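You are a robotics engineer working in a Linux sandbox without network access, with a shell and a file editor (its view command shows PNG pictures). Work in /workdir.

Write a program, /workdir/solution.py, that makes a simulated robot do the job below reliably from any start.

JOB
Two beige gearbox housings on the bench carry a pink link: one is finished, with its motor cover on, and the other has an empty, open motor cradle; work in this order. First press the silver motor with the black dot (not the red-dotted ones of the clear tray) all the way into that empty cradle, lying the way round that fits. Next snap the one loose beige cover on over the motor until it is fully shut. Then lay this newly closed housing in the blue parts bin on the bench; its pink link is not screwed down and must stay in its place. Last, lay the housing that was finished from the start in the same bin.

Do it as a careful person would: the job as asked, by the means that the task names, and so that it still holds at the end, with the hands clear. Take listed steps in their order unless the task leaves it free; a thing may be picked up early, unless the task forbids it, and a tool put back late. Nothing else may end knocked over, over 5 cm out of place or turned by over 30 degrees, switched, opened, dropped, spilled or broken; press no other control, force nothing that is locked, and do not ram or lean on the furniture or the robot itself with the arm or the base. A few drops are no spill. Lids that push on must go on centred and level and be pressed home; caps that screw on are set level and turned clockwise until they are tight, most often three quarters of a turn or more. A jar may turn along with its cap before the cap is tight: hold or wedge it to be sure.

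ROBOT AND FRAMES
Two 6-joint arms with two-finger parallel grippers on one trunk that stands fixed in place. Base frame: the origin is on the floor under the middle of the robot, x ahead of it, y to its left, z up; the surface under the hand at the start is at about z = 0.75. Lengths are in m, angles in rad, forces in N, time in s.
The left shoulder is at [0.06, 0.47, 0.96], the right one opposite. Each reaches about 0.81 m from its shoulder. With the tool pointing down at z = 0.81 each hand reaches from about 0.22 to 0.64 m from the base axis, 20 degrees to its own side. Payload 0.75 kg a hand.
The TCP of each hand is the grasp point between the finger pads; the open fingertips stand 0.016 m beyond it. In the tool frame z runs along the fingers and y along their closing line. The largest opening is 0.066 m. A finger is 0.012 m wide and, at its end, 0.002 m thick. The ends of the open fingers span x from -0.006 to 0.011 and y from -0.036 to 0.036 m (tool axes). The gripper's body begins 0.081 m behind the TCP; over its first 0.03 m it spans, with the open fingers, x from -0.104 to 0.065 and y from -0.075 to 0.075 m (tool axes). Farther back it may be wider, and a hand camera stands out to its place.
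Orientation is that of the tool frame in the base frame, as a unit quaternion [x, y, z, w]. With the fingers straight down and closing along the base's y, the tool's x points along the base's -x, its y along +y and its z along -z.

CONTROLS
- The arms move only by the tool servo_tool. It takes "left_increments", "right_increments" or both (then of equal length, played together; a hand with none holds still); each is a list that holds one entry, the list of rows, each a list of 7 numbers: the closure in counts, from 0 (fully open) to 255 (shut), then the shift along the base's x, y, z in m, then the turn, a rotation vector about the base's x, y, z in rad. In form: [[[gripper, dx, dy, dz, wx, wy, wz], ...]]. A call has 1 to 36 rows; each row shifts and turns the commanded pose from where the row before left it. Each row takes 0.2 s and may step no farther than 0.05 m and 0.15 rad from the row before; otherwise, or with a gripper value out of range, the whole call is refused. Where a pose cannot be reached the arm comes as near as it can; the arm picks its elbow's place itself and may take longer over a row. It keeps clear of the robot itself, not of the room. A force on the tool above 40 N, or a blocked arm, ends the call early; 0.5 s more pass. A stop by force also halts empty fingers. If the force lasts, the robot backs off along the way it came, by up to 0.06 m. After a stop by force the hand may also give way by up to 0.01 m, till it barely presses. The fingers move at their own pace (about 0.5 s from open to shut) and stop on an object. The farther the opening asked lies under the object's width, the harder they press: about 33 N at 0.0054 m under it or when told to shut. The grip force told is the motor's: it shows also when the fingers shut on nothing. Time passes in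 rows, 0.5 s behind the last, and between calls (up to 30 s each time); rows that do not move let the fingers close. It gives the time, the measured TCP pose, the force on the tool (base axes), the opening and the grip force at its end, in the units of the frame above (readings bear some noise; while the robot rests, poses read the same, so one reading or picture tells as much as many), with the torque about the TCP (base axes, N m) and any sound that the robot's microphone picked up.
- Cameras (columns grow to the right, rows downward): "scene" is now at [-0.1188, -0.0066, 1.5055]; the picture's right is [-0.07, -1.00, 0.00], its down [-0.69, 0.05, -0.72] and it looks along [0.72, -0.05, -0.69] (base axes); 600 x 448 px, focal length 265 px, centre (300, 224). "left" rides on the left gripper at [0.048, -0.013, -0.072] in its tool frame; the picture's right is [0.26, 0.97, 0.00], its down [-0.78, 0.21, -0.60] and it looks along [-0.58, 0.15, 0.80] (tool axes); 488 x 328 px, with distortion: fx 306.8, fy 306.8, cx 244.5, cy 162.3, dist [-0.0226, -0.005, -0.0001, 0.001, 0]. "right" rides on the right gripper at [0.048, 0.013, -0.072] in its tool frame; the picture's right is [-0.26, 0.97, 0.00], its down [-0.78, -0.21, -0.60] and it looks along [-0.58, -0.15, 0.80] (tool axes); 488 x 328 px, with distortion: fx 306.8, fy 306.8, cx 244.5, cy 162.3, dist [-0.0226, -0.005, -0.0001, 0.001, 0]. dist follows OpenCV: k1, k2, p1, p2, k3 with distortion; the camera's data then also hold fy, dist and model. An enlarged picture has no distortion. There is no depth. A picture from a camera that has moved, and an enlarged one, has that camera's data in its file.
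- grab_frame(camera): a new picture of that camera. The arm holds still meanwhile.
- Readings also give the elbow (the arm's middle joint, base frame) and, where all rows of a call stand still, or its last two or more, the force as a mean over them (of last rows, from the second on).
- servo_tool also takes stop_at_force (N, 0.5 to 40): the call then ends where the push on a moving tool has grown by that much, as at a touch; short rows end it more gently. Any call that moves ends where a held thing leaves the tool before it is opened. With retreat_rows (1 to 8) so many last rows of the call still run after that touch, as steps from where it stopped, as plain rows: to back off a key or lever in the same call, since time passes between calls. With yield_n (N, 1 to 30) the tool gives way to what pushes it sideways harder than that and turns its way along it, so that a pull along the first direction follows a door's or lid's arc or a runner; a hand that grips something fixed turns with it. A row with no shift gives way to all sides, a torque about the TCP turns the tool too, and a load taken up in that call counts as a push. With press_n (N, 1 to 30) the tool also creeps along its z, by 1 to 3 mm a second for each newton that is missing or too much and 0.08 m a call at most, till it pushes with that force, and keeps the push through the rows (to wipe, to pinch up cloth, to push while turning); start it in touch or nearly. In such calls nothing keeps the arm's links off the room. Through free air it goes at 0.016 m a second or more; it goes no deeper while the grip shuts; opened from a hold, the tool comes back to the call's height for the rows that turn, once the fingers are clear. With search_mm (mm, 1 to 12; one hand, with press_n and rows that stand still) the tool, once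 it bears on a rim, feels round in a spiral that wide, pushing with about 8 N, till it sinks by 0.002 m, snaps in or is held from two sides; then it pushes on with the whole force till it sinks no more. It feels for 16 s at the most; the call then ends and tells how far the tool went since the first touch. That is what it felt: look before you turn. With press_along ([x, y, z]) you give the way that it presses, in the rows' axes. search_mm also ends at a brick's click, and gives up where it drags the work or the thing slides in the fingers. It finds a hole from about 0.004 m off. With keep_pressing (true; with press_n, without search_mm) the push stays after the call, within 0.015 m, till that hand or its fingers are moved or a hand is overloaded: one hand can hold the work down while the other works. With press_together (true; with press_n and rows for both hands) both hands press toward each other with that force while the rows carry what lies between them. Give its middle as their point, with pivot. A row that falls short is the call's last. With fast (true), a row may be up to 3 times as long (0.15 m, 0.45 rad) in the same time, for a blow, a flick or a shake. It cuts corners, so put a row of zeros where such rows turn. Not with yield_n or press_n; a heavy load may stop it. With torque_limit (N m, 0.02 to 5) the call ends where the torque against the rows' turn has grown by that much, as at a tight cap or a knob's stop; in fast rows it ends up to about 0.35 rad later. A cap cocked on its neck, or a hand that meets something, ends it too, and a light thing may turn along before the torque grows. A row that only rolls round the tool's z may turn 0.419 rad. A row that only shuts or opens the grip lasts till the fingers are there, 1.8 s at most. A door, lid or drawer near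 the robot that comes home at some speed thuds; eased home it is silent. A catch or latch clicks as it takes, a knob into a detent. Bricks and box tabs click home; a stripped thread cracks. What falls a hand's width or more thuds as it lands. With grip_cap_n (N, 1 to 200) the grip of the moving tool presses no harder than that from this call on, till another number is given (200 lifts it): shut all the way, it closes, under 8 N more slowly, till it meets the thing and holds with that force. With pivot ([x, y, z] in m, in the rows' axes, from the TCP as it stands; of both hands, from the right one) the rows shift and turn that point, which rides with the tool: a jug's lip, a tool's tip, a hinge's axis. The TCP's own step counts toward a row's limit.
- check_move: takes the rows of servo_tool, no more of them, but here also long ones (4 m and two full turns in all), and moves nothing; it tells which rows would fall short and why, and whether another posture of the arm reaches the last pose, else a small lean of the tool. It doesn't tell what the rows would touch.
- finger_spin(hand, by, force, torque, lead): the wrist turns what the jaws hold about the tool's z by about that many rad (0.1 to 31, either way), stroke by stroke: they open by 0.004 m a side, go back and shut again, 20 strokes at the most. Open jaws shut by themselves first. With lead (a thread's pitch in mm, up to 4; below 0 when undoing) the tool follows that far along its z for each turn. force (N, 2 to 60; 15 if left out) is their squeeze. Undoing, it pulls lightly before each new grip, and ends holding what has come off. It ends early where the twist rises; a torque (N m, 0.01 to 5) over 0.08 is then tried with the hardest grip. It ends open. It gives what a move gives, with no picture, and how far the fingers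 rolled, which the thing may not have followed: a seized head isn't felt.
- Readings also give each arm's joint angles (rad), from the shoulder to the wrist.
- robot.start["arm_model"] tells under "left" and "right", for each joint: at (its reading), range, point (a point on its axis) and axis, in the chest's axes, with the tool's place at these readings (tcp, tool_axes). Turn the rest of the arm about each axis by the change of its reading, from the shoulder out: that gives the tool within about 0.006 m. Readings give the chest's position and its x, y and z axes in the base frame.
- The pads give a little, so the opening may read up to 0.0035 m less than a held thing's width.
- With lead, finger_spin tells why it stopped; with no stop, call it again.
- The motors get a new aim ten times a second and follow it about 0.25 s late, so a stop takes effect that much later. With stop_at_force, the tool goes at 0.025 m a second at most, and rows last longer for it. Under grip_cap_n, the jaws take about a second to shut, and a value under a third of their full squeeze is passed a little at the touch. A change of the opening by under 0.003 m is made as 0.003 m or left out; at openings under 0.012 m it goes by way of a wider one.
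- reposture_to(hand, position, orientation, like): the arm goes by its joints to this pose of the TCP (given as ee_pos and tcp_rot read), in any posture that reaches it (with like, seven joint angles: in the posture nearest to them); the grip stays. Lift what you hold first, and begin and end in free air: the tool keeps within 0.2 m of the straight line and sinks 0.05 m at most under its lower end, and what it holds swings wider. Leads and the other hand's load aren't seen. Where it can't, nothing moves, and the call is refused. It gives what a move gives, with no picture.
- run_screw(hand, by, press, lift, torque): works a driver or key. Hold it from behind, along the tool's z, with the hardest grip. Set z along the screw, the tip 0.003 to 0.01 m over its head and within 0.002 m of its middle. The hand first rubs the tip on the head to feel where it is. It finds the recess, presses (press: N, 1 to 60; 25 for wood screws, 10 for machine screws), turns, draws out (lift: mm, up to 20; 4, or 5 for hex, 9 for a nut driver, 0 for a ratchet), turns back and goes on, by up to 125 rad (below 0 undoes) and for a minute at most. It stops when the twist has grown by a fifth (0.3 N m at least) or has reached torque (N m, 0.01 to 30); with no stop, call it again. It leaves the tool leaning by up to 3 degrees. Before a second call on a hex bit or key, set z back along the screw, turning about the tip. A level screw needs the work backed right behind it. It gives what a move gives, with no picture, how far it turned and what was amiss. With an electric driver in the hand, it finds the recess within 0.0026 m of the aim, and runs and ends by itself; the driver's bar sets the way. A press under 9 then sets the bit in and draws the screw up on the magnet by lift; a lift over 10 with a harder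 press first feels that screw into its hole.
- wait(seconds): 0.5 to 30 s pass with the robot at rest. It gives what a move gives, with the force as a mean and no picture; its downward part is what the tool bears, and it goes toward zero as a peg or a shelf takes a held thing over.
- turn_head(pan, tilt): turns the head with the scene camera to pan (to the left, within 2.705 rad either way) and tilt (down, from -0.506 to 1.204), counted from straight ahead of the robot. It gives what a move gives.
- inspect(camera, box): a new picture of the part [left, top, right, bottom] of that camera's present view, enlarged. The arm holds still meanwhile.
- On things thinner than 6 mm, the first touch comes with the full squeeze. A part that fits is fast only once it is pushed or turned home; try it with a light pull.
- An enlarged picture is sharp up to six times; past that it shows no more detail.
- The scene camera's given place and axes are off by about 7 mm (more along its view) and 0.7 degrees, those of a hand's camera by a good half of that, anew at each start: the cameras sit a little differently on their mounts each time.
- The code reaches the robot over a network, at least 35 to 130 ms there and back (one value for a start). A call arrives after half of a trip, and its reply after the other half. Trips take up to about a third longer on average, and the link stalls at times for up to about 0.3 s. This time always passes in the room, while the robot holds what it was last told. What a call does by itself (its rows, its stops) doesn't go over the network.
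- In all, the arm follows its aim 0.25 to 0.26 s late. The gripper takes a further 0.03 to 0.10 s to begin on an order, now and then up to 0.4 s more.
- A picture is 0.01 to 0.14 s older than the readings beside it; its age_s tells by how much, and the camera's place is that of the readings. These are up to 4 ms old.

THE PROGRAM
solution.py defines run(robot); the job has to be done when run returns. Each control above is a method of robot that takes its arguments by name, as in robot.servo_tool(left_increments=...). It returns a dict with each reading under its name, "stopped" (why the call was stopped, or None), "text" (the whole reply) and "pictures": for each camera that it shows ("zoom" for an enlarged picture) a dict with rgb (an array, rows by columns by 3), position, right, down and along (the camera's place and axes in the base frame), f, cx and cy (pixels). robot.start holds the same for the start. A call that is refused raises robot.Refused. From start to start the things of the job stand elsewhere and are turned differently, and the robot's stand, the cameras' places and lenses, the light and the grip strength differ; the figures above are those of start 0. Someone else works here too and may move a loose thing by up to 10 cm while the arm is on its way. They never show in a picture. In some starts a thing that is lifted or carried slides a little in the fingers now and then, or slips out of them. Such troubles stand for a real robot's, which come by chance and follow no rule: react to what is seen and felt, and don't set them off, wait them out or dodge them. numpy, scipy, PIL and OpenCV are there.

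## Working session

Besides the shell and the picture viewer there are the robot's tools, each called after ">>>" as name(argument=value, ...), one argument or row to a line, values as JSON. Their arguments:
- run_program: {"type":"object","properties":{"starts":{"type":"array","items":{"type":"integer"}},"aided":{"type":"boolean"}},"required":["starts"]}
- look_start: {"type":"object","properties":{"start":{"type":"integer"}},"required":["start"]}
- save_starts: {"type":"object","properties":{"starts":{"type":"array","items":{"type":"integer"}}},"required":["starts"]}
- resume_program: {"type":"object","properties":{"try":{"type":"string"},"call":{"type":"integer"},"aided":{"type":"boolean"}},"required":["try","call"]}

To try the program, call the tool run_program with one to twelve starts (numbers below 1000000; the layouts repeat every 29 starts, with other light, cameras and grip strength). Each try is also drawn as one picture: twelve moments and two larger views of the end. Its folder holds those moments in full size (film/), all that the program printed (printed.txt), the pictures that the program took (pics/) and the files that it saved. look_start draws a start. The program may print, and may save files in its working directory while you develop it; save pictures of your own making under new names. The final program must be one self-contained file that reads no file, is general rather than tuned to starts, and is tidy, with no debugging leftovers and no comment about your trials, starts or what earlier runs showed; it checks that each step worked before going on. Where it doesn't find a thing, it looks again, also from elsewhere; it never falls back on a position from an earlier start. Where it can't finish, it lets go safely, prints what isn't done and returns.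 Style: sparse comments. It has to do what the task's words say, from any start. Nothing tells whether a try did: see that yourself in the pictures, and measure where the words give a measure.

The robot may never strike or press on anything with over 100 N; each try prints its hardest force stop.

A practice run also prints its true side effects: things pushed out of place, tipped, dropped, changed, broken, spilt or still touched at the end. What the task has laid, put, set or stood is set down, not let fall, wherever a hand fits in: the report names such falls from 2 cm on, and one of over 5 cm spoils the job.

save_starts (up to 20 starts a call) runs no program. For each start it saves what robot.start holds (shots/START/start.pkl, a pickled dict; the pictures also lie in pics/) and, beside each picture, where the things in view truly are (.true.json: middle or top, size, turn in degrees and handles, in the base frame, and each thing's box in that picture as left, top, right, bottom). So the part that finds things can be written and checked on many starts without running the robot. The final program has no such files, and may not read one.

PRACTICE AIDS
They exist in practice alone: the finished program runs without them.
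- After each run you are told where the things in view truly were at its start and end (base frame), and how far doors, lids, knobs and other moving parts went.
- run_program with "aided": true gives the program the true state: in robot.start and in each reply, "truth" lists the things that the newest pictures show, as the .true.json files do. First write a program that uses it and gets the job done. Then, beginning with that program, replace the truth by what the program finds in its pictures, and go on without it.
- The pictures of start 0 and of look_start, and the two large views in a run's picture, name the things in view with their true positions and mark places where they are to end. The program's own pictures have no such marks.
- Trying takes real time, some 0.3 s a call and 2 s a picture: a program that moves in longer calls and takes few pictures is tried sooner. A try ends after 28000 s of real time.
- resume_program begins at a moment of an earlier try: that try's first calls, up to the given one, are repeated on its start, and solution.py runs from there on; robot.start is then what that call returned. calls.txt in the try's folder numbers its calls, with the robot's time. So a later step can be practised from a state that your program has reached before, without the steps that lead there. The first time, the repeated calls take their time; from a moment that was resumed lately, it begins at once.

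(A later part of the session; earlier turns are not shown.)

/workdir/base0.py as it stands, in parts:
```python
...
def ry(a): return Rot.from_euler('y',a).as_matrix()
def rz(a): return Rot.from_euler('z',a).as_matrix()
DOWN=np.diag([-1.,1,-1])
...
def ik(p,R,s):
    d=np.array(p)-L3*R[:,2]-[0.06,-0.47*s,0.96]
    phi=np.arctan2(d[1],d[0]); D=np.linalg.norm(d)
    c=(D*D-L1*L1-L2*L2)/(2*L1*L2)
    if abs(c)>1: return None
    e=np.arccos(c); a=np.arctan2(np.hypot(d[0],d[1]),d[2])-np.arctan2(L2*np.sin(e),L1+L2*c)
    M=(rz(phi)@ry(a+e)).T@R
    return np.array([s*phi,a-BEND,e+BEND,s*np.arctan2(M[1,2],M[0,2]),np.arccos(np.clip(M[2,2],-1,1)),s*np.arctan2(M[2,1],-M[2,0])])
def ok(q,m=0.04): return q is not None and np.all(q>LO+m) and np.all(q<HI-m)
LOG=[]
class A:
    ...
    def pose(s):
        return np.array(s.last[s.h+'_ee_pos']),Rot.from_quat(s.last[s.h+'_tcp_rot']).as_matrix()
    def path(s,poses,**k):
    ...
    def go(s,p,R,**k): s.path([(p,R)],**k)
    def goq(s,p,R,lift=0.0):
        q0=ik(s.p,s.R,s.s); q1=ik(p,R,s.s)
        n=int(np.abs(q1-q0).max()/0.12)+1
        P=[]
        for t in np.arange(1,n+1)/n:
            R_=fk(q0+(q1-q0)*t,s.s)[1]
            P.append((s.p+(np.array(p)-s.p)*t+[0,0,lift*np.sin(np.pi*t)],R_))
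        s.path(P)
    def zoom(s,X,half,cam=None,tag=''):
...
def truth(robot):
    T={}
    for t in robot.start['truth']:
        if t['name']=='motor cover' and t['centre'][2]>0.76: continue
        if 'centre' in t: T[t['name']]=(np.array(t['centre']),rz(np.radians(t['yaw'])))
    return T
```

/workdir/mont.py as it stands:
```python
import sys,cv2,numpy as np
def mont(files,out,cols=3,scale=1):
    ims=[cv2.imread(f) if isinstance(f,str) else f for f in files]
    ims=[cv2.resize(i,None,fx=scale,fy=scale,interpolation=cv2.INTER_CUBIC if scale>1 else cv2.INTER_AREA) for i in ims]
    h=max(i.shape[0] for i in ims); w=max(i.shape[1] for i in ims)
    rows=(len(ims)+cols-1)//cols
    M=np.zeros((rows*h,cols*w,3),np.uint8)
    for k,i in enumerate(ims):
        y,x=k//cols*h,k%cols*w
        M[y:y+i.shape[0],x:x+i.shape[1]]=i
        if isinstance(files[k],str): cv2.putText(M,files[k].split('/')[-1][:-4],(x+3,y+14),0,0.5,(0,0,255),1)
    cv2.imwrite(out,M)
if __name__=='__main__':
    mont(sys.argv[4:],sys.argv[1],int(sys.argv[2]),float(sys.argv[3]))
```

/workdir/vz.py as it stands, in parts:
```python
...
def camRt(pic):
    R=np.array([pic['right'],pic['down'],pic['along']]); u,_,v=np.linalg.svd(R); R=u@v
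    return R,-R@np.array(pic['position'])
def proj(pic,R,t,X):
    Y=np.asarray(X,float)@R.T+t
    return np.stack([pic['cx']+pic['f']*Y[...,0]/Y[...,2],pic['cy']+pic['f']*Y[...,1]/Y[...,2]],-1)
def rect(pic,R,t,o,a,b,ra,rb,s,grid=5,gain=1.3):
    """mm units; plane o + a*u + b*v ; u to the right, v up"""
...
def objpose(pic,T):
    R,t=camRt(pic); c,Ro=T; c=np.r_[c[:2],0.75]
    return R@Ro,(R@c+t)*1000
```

View /workdir/v/a.png

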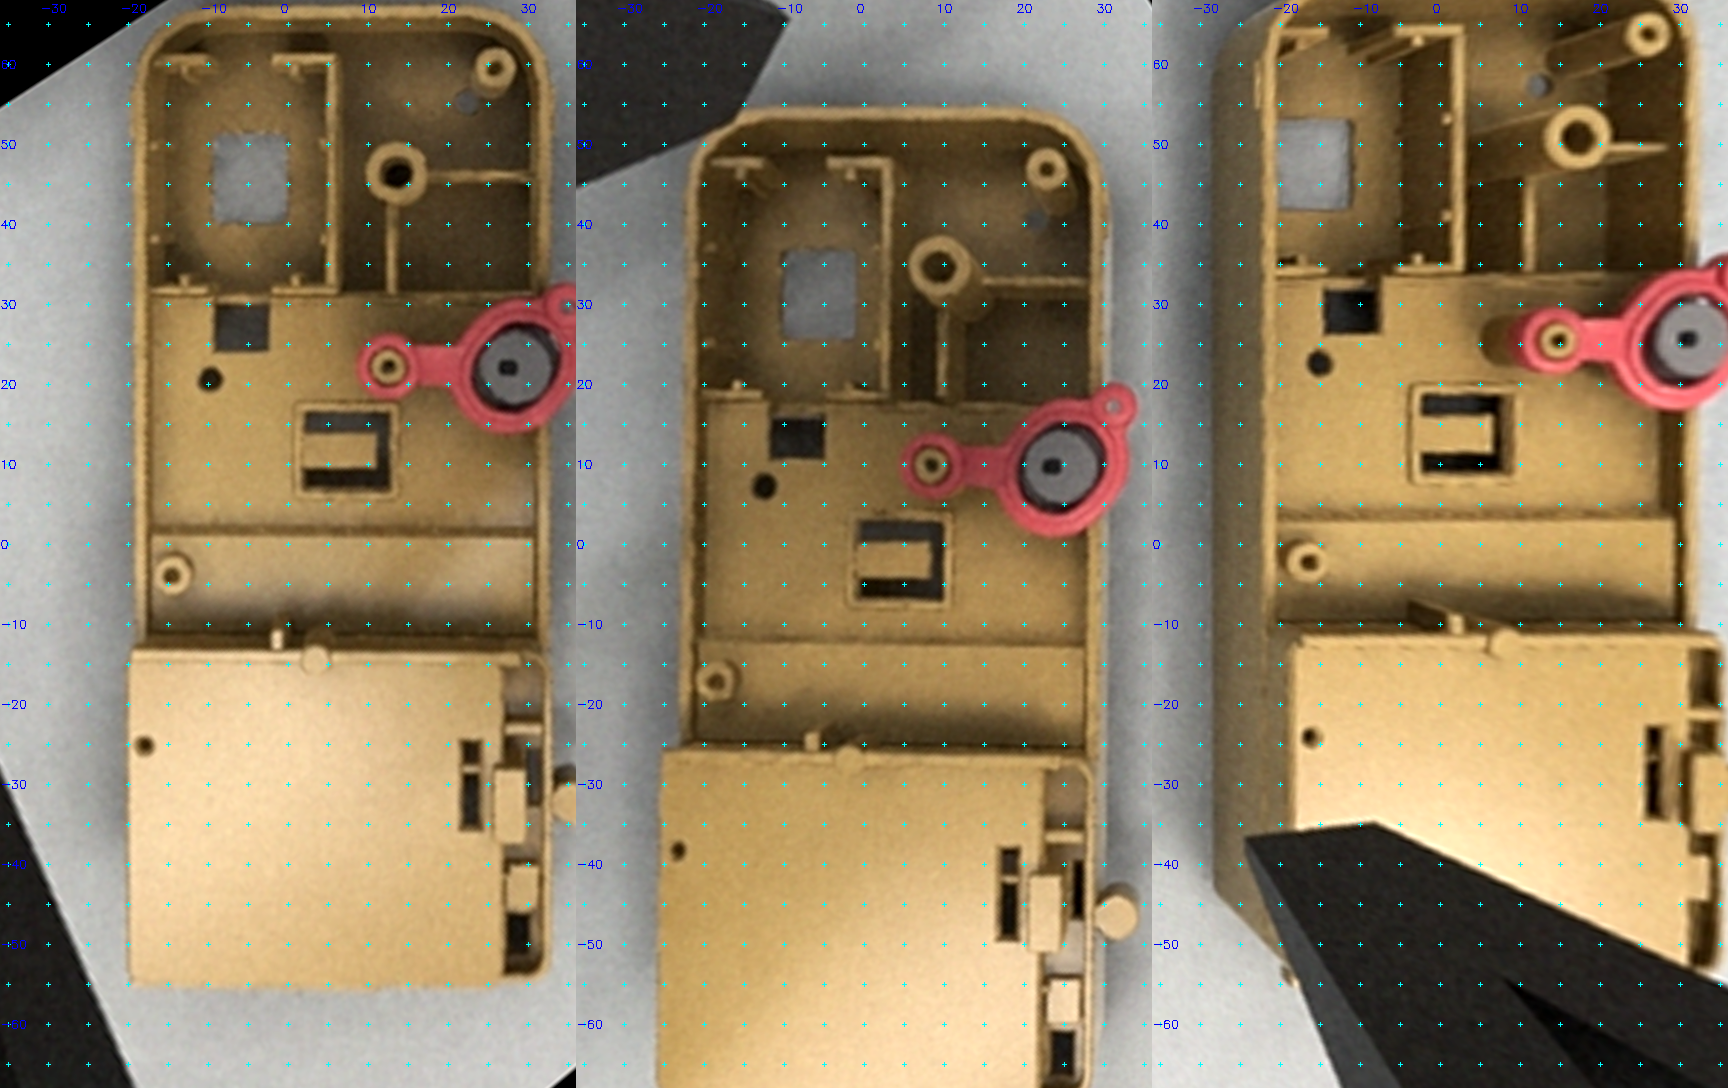

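```bash
cd /workdir; cat > ba1.py <<'E'
from vz import *
from scipy.optimize import least_squares
from scipy import ndimage as ni
np.set_printoptions(precision=2,suppress=True,linewidth=200)
T,L=pickle.load(open('runs/007_start7/log.pkl','rb'))
c,Ro=T['housing with a loose link']; T0=(c+Ro@[-0.003,0,0],Ro)
P=np.array([[-16,14,8.5],[6,15.5,18],[20.5,15,18],[7,39.3,19],[19.5,53,12],[-21,-10.3,11],[-23,-29.5,21]],float)
RAD=[1.5,1.0,1.0,2.0,1.1,1.1,1.1]
V=[]
for k in range(18):
    pic=L[2*k]['pic']; R,t=objpose(pic,T0)
    im=pic['rgb'].astype(float); m=(im[...,0]-im[...,1]>50)&(im[...,2]>0.8*im[...,1])
    yy,xx=np.nonzero(m); X=np.array([17,15.5,17.]); uv=proj(pic,R,t,X); d=np.array([xx.mean(),yy.mean()])+0.5-uv
    dR=Rot.from_rotvec([-d[1]/pic['f'],d[0]/pic['f'],0]).as_matrix()
    V.append([dR@R,dR@t,R.copy(),t.copy()])
def find(pic,R,t,X,r,w):
    s=10; n=w+3*r
    im=rect(pic,R,t,X,[1,0,0],[0,1,0],(-n,n),(-n,n),s,0,1).astype(float)
    uv=proj(pic,R,t,X)
    if not(8<uv[0]<480 and 8<uv[1]<320): return None
    g=np.log(im[...,2]+10)
    a=np.arange(12)*np.pi/6
    gs=ni.gaussian_filter(g,r*s*0.3); gr=ni.gaussian_filter(g,2)
    ring=np.array([ni.shift(gr,(np.sin(b)*(r+0.55)*s,np.cos(b)*(r+0.55)*s),order=1,mode='nearest') for b in a])
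    sc=ring.mean(0)-0.7*ring.std(0)-gs
    k=int(3*r*s); sub=sc[k:-k,k:-k]; y,x=np.unravel_index(sub.argmax(),sub.shape)
    if sub.max()<0.12: return None
    return proj(pic,R,t,X+[(x+k)/s-n,n-(y+k)/s,0])
for it,w in enumerate((4,2,1.2,1)):
    obs=[]
    for k in range(18):
        for z in (0,1):
            for j in range(len(P)):
                uv=find(L[2*k+z]['pic'],V[k][0],V[k][1],P[j],RAD[j],w)
                if uv is not None: obs.append((k,z,j,uv))
    def unpack(x):
        Pn=P+x[:21].reshape(7,3); Vn=[]
        for k in range(18):
            d=x[21+6*k:27+6*k]; Vn.append((V[k][0]@Rot.from_rotvec(d[:3]*0.01).as_matrix(),V[k][1]+d[3:]))
        return Pn,Vn
    def res(x):
        Pn,Vn=unpack(x)
        r=[proj(L[2*k+z]['pic'],*Vn[k],Pn[j])-uv for k,z,j,uv in obs]
        pr=[np.r_[(Vn[k][0].T@Vn[k][1]-V[k][2].T@V[k][3])/40,Rot.from_matrix(Vn[k][0]@V[k][2].T).as_rotvec()/0.3] for k in range(18)]
        return np.r_[np.ravel(r),np.ravel(pr),(Pn[0]-[-16,14,8.5]),(Pn[4,:2]-[19.5,53])*.3]
    s=least_squares(res,np.zeros(21+108),loss='soft_l1',f_scale=0.7,max_nfev=15)
    P,Vn=unpack(s.x)
    for k in range(18): V[k][:2]=Vn[k]
    r=np.linalg.norm(s.fun[:2*len(obs)].reshape(-1,2),axis=1); print(len(obs),np.median(r),np.percentile(r,90)); 
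print(P)
for k in range(18):
    print(k,sum(o[0]==k for o in obs),'campos err',V[k][2].T@V[k][3]-V[k][0].T@V[k][1],'rot err',np.degrees(Rot.from_matrix(V[k][0].T@V[k][2]).as_rotvec()),np.array(L[2*k]['q']))
pickle.dump([v[:2] for v in V],open('V_open.pkl','wb'))
E
time python3 ba1.py
```

```text
220 0.6276680680723377 5.237230616094937
216 0.44403551304044986 2.765195792365942
213 0.30621261276148326 1.088336954417452
208 0.2714081738964985 0.9462373263222735
[[-16.04  14.06   8.57]
 [  6.83  16.15  17.3 ]
 [ 21.14  16.14  17.54]
 [  8.05  39.44  19.21]
 [ 20.19  52.54  14.26]
 [-20.29  -9.9   13.46]
 [-22.96 -29.4   17.77]]
0 13 campos err [ 1.18 -1.64 -4.42] rot err [ 0.23  1.66 -1.41] [ 0.97  0.58  0.    1.5  -0.    1.08 -2.69]
1 12 campos err [ 0.99 -1.75 -5.04] rot err [ 0.82  2.02 -0.9 ] [ 0.73  0.71  0.    1.33  0.26  1.36 -2.38]
2 13 campos err [ 1.49 -2.57 -5.05] rot err [ 0.59  1.52 -1.43] [ 0.93  0.56  0.    1.6   0.    1.04 -2.21]
3 12 campos err [ 1.75 -3.48 -4.39] rot err [ 0.44  1.19 -1.16] [ 0.93  0.47  0.    1.74  0.    0.97 -1.71]
4 14 campos err [ 2.14 -2.45 -2.89] rot err [ 1.42  1.97 -0.47] [ 0.69  0.3   0.    2.09  0.51  0.75 -1.66]
5 12 campos err [ 1.77 -4.91 -3.48] rot err [ 0.26  1.14 -0.97] [ 0.94  0.37  0.    1.87  0.01  0.92 -1.16]
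6 14 campos err [ 1.94 -6.78 -1.76] rot err [ 0.29  1.67 -1.06] [ 0.99  0.34  0.    1.92  0.01  0.9  -0.58]
7 13 campos err [ 0.97 -9.01 -1.42] rot err [ 0.6   1.79 -0.82] [1.07 0.33 0.   1.94 0.01 0.88 0.01]
8 5 campos err [-20.67  -3.24 -27.41] rot err [ 3.13 -8.21  2.23] [ 1.16  0.13  0.    2.29 -0.19  0.47  0.37]
9 13 campos err [-3.   -8.58 -1.22] rot err [ 0.24  0.84 -0.82] [1.12 0.39 0.   1.8  0.02 1.02 0.56]
10 13 campos err [-5.7  -9.32  0.33] rot err [ 0.95  0.97 -0.48] [0.92 0.72 0.   1.29 0.35 1.58 0.64]
11 13 campos err [-5.82 -5.9  -1.15] rot err [-0.13  0.33 -0.7 ] [1.13 0.48 0.   1.68 0.05 1.05 1.08]
12 12 campos err [-2.96 -4.56 -2.51] rot err [-0.23  1.5  -1.14] [1.12 0.51 0.   1.59 0.06 1.07 1.59]
13 12 campos err [-3.41  3.44 -2.56] rot err [1.2  0.92 0.07] [0.85 0.4  0.   1.92 0.76 0.65 1.66]
14 5 campos err [-85.17  24.   -42.23] rot err [ -5.85 -18.99  10.17] [ 1.39  0.44  0.    1.75 -0.36  0.98  1.7 ]
15 12 campos err [-3.98 -2.26 -2.5 ] rot err [-0.36  1.12 -1.2 ] [1.09 0.56 0.   1.51 0.06 1.08 2.09]
16 10 campos err [  9.35   0.53 -23.34] rot err [-3.78  8.91 -0.91] [ 1.24  0.88  0.    0.96 -0.18  1.55  2.42]
17 10 campos err [ 12.52  17.77 -16.64] rot err [-6.14  8.99  2.7 ] [1.05 0.63 0.   1.44 0.04 1.08 2.58]
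real	0m24.475s
user	0m29.287s
sys	0m0.226s
```

```bash
cd /workdir; python3 - <<'E'
from vz import *
T,L=pickle.load(open('runs/007_start7/log.pkl','rb')); V=pickle.load(open('V_open.pkl','rb'))
good=[0,1,2,3,4,5,6,7,9,10,11,12,13,15]
ims=[]
for z in (2.5,8.6,13,14.5):
    S=np.array([rect(L[2*k+1]['pic'],*V[k],[0,0,z],[1,0,0],[0,1,0],(-30,32),(-2,64),13,0) for k in good]).astype(float)
    w=(S.sum(-1,keepdims=True)>0); m=((S*w).sum(0)/np.maximum(w.sum(0),1)).astype(np.uint8)
    g=rect(dict(L[1]['pic'],rgb=L[1]['pic']['rgb']*0),*V[0],[0,0,z],[1,0,0],[0,1,0],(-30,32),(-2,64),13,5)
    m[g.sum(-1)>0]=g[g.sum(-1)>0]; cv2.putText(m,str(z),(30,50),0,1,(0,0,255),2); ims.append(m)
mont(ims,'v/a.png',2,1)
E
```

```text
(no output)
```

View /workdir/v/a.png

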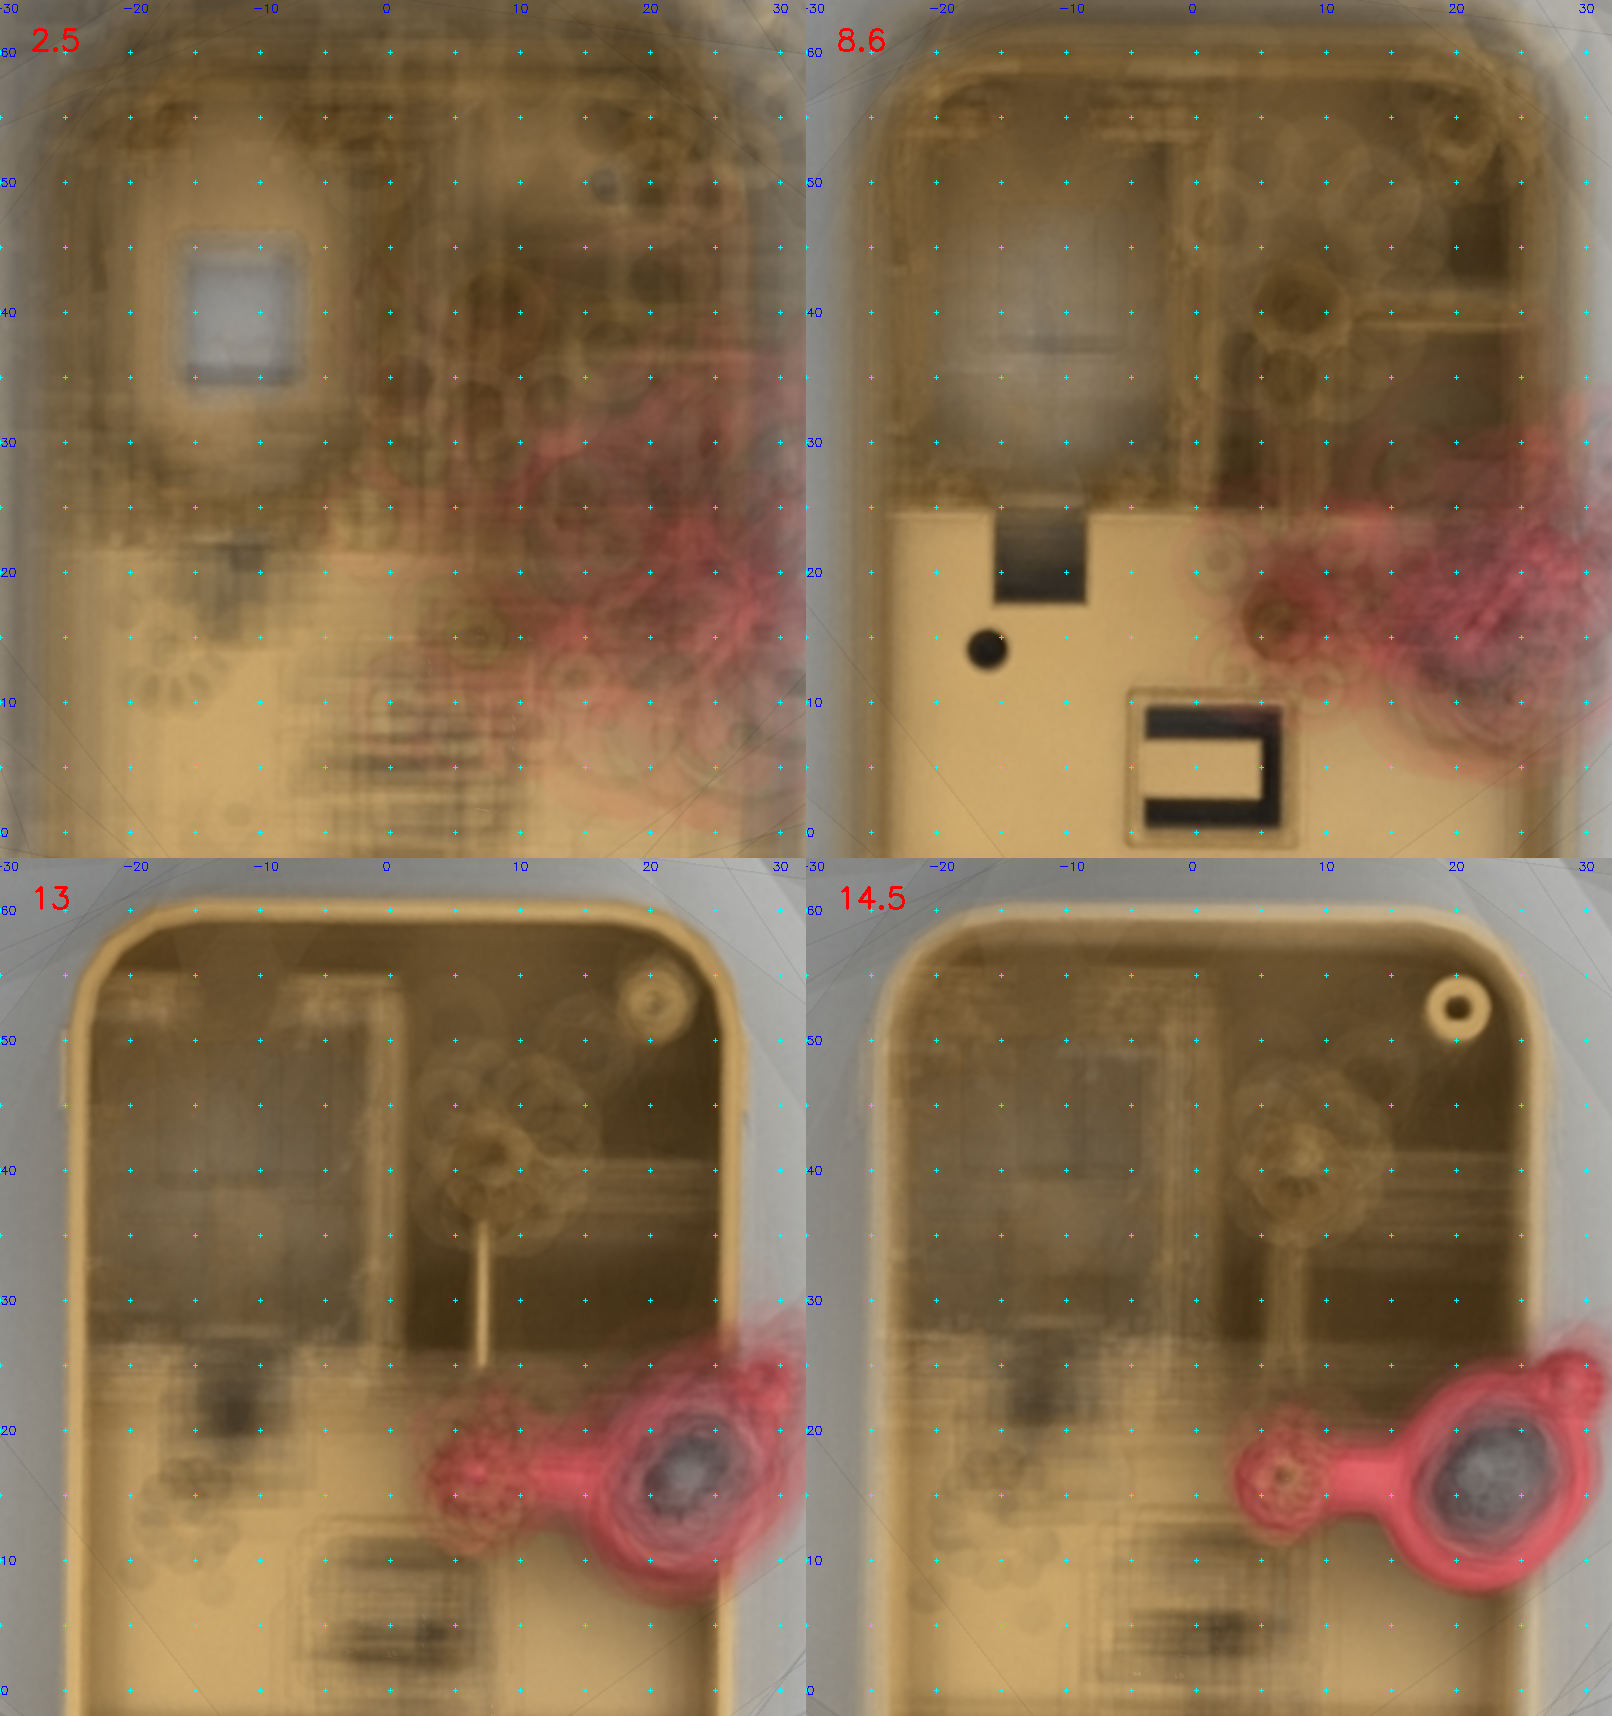

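```bash
cd /workdir; { cat base0.py; cat <<'E'
def run(robot):
    T=truth(robot)
    R=A(robot,'right'); L=A(robot,'left')
    L.go([0.3,0.38,1.0],DOWN)
    S=robot.start['pictures']['scene']
    def szoom(X,half,tag):
        d=np.array(X)-S['position']; z=d@S['along']; u=S['cx']+S['f']*d@S['right']/z; v=S['cy']+S['f']*d@S['down']/z; h=S['f']*half/z; w=h*600/448
        r=robot.inspect(camera='scene',box=[int(u-w),int(v-h),int(u+w),int(v+h)])
        LOG.append(dict(tag=tag,p=R.pose()[0],R=R.pose()[1],pic=r['pictures']['zoom'],width=R.last['right_width']))
    p=S['position']+S['along']*0.62+[0,0.0,0.06]; v=(p-S['position'])/np.linalg.norm(p-S['position'])
    z=np.array([0,1.,0]); z-=v*(z@v); z/=np.linalg.norm(z)
    for nm,x in (('x',-v),('y',np.cross(v,z))):
        Rm=np.column_stack([x,np.cross(z,x),z])
        R.last=robot.reposture_to(hand='right',position=list(map(float,p)),orientation=list(map(float,Rot.from_matrix(Rm).as_quat())))
        R.p,R.R=R.pose()
        szoom(p-z*0.07,0.12,nm); szoom(p-z*0.03,0.07,nm)
        if nm=='x':
            R.g=255; R.path([(R.p,R.R)]*4); szoom(p-z*0.03,0.07,nm); R.g=0; R.path([(R.p,R.R)]*4)
    R.last=robot.reposture_to(hand='right',position=[0.3,-0.25,0.9],orientation=[0,1,0,0],like=[0.7,0.2,0,1.8,0,1.1,0.7]); R.p,R.R=R.pose(); R.R=DOWN
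    R.go([0.3,-0.32,0.85],DOWN)
    for g in (0,60,120,170,220,255,0):
        R.g=g; R.path([(R.p,R.R)]*4)
        r=robot.inspect(camera='right',box=[0,0,488,328]); LOG.append(dict(tag='g',p=R.pose()[0],R=R.pose()[1],pic=r['pictures']['zoom'],width=R.last['right_width']))
        print(g,R.last['right_width'],R.last['right_grip_force'])
    def where():
        r=robot.grab_frame(camera='scene')
        for t in r['truth']:
            if t['name']=='black-dotted motor': T[t['name']]=(np.array(t['centre']),rz(np.radians(t['yaw'])))
        print(T['black-dotted motor'][0])
    c=T['black-dotted motor'][0]
    R.go(c+[0,-0.05,0.12],DOWN); where()
    R.go(c+[0,0,0.06],DOWN); R.go(c+[0,-0.15,0.12],DOWN); where()
    def orbit(a,name,tag,centre,subs,views):
        c,Ro=T[name]; n=0
        todo=[]
        for tilt,dist,step in views:
            for yaw in np.arange(0,360,step)+tilt*20:
                Rm=rz(np.radians(yaw))@ry(tilt)@DOWN
                p=c+Ro@centre-Rm@a.al*dist-Rm@a.cam
                q=ik(p,Rm,a.s)
                body=[p+Rm@[x,y,z] for x in(-0.104,0.065) for y in(-0.075,0.075) for z in (-0.081,-0.11)]
                if ok(q) and q[4]>0.3 and not any(b[0]>0.405 and abs(b[1]+0.01)<0.09 and b[2]<0.845 or b[0]<0.19 and b[2]<0.87 or b[2]<0.80 for b in body): todo.append((q[5],p,Rm))
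        todo.sort(key=lambda t:t[0])
        if todo: a.goq(todo[0][1]+[0,0,0.06],todo[0][2])
        for _,p,Rm in todo:
            a.goq(p,Rm,0.02); a.last=robot.wait(seconds=1.0)
            for X,half in subs: a.zoom(c+Ro@X,half,tag=tag+str(n))
            n+=1
        print(name,n)
        a.go(a.p+[0,0,0.08],a.R)
    a=R
    if T['black-dotted motor'][0][1]>0: R.goq([0.3,-0.38,1.0],DOWN); a=L
    orbit(a,'black-dotted motor','motor',[0,0,0],[([0,0,0],0.028)],[(0,0.14,40),(0.5,0.14,90),(-0.5,0.2,45)])
    pickle.dump((T,LOG),open('log.pkl','wb'))
E
} > solution.py
```

```text
(no output)
```

>>> run_program(
  starts=[7],
  aided=true,
)

```text
start 7: the program ran to its end; ended at 94 s after 72 calls; force stops 0; side effects: none; picture: runs/008_start7/film.png
truly, at the start (base frame, m): black-dotted motor middle [0.309, 0.007, 0.757], turned 110.0 degrees; motor cradle of the housing with a loose link top [0.248, -0.094, 0.752], turned 54.0 degrees; housing with a loose link middle [0.287, -0.102, 0.761], turned 54.0 degrees; pin bin top [0.52, -0.01, 0.754], turned 90.0 degrees; closed motor housing middle [0.285, 0.276, 0.761], turned -167.0 degrees; motor cover middle [0.37, 0.1, 0.756], turned 90.0 degrees; motor cover middle [0.296, 0.237, 0.767], turned -167.0 degrees; bare housing middle [0.511, 0.246, 0.761], turned 81.0 degrees; pin bin middle [0.52, -0.01, 0.787], turned 90.0 degrees; reject dish middle [0.49, -0.165, 0.762], turned 90.0 degrees; marker pen middle [0.56, -0.17, 0.759], turned 102.0 degrees; screw tray middle [0.565, 0.375, 0.758], turned 93.0 degrees; bare housing middle [0.509, 0.497, 0.761], turned 94.0 degrees; toy motor middle [0.675, -0.119, 0.772], turned 92.0 degrees; toy motor middle [0.675, -0.144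, 0.772], turned 91.0 degrees; toy motor middle [0.676, -0.169, 0.772], turned 92.0 degrees
truly, at the end (base frame, m): black-dotted motor middle [0.355, -0.055, 0.757], turned 122.0 degrees; motor cradle of the housing with a loose link top [0.248, -0.094, 0.752], turned 54.0 degrees; housing with a loose link middle [0.287, -0.102, 0.761], turned 54.0 degrees; closed motor housing middle [0.285, 0.276, 0.761], turned -167.0 degrees; crank link middle [0.281, -0.082, 0.767], turned 54.0 degrees; motor cover middle [0.37, 0.1, 0.756], turned 90.0 degrees; pin bin middle [0.542, -0.036, 0.787], turned 109.0 degrees; reject dish middle [0.493, -0.186, 0.762], turned 99.0 degrees; marker pen middle [0.564, -0.18, 0.759], turned 99.0 degrees; motor cover middle [0.296, 0.237, 0.767], turned -167.0 degrees; bare housing middle [0.511, 0.246, 0.761], turned 81.0 degrees; bare housing middle [0.509, 0.497, 0.761], turned 94.0 degrees; screw tray middle [0.565, 0.375, 0.758], turned 93.0 degrees; bare housing middle [0.514, 0.565, 0.761], turned 87.0 degrees; parts scale middle [0.545, -0.37, 0.759], turned 90.0 degrees; toy motor middle [0.736, -0.167, 0.772], turned 87.0 degrees
truly, parts that move: parts scale tare button slides from 0 (shut) to 2 (open) mm: -0 at the start, -0 to -0 on the way, -0 at the end
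0 0.0658 0.0
60 0.0507 0.1
120 0.0347 0.0
170 0.0218 0.1
220 0.0098 0.1
255 0.0 21.3
0 0.0658 0.1
[0.309 0.007 0.757]
[ 0.355 -0.055  0.757]
black-dotted motor 13
```

```bash
cd /workdir; python3 - <<'E'
from vz import *
import glob
T,L=pickle.load(open(sorted(glob.glob('runs/*'))[-1]+'/log.pkl','rb'))
def lab(i):
    im=L[i]['pic']['rgb'][:,:,::-1].copy(); cv2.putText(im,str(i),(3,20),0,0.7,(0,0,255),2); return im
ims=[]
for i,(a,b) in enumerate([([0,0,1],[0,1,0])]*3+[([0,0,1],[1,0,0])]*2):
    if i in(1,4):continue
    R,t=camRt(L[i]['pic']); Ro=L[i]['R']; 
    im=rect(L[i]['pic'],R@Ro,(R@L[i]['p']+t)*1000,[0,0,0],a,b,(-170,30),(-110,110) if i!=2 else (-110,110),2.8,10,1)
    ims.append((255*(im/255)**0.55).astype(np.uint8))
mont(ims,'v/a.png',3,1)
mont([lab(i) for i in range(5,len(L))],'v/b.png',5,0.65)
E
```

```text
(no output)
```

View /workdir/v/a.png

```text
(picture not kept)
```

View /workdir/v/b.png

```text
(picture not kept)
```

```bash
cd /workdir; python3 - <<'E'
from vz import *
T,L=pickle.load(open('runs/007_start7/log.pkl','rb')); V=pickle.load(open('V_open.pkl','rb'))
good=[0,1,2,3,4,5,6,7,9,10,11,12,13,15]
ims=[]
for z in (10.7,17.7):
    a=((-30,36),(-64,62),9)
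    S=np.array([rect(L[2*k]['pic'],*V[k],[0,0,z],[1,0,0],[0,1,0],*a,0) for k in good]).astype(float)
    w=(S.sum(-1,keepdims=True)>0); m=np.median(S,0).astype(np.uint8)
    g=rect(dict(L[1]['pic'],rgb=L[1]['pic']['rgb']*0),*V[0],[0,0,z],[1,0,0],[0,1,0],*a,5)
    m[g.sum(-1)>0]=g[g.sum(-1)>0]; cv2.putText(m,str(z),(30,50),0,1,(0,0,255),2); ims.append(m)
R,t=objpose(L[70]['pic'],T['motor cover']); print(-R.T@t)
c=rect(L[70]['pic'],R,t,[0,0,12.5],[1,0,0],[0,1,0],(-33,33),(-28,28),9)
T2,L2=pickle.load(open('runs/008_start7/log.pkl','rb'))
R,t=objpose(L2[18]['pic'],T2['black-dotted motor']); print(-R.T@t)
d=rect(L2[18]['pic'],R,t,[0,0,15],[1,0,0],[0,1,0],(-22,22),(-24,24),13)
ims.append(np.vstack([c[:,:572],d]))
mont(ims,'v/a.png',3,1)
E
```

```text
[-26.5  35.3 162.9]
[-12.2976724   18.06120853 149.3       ]
```

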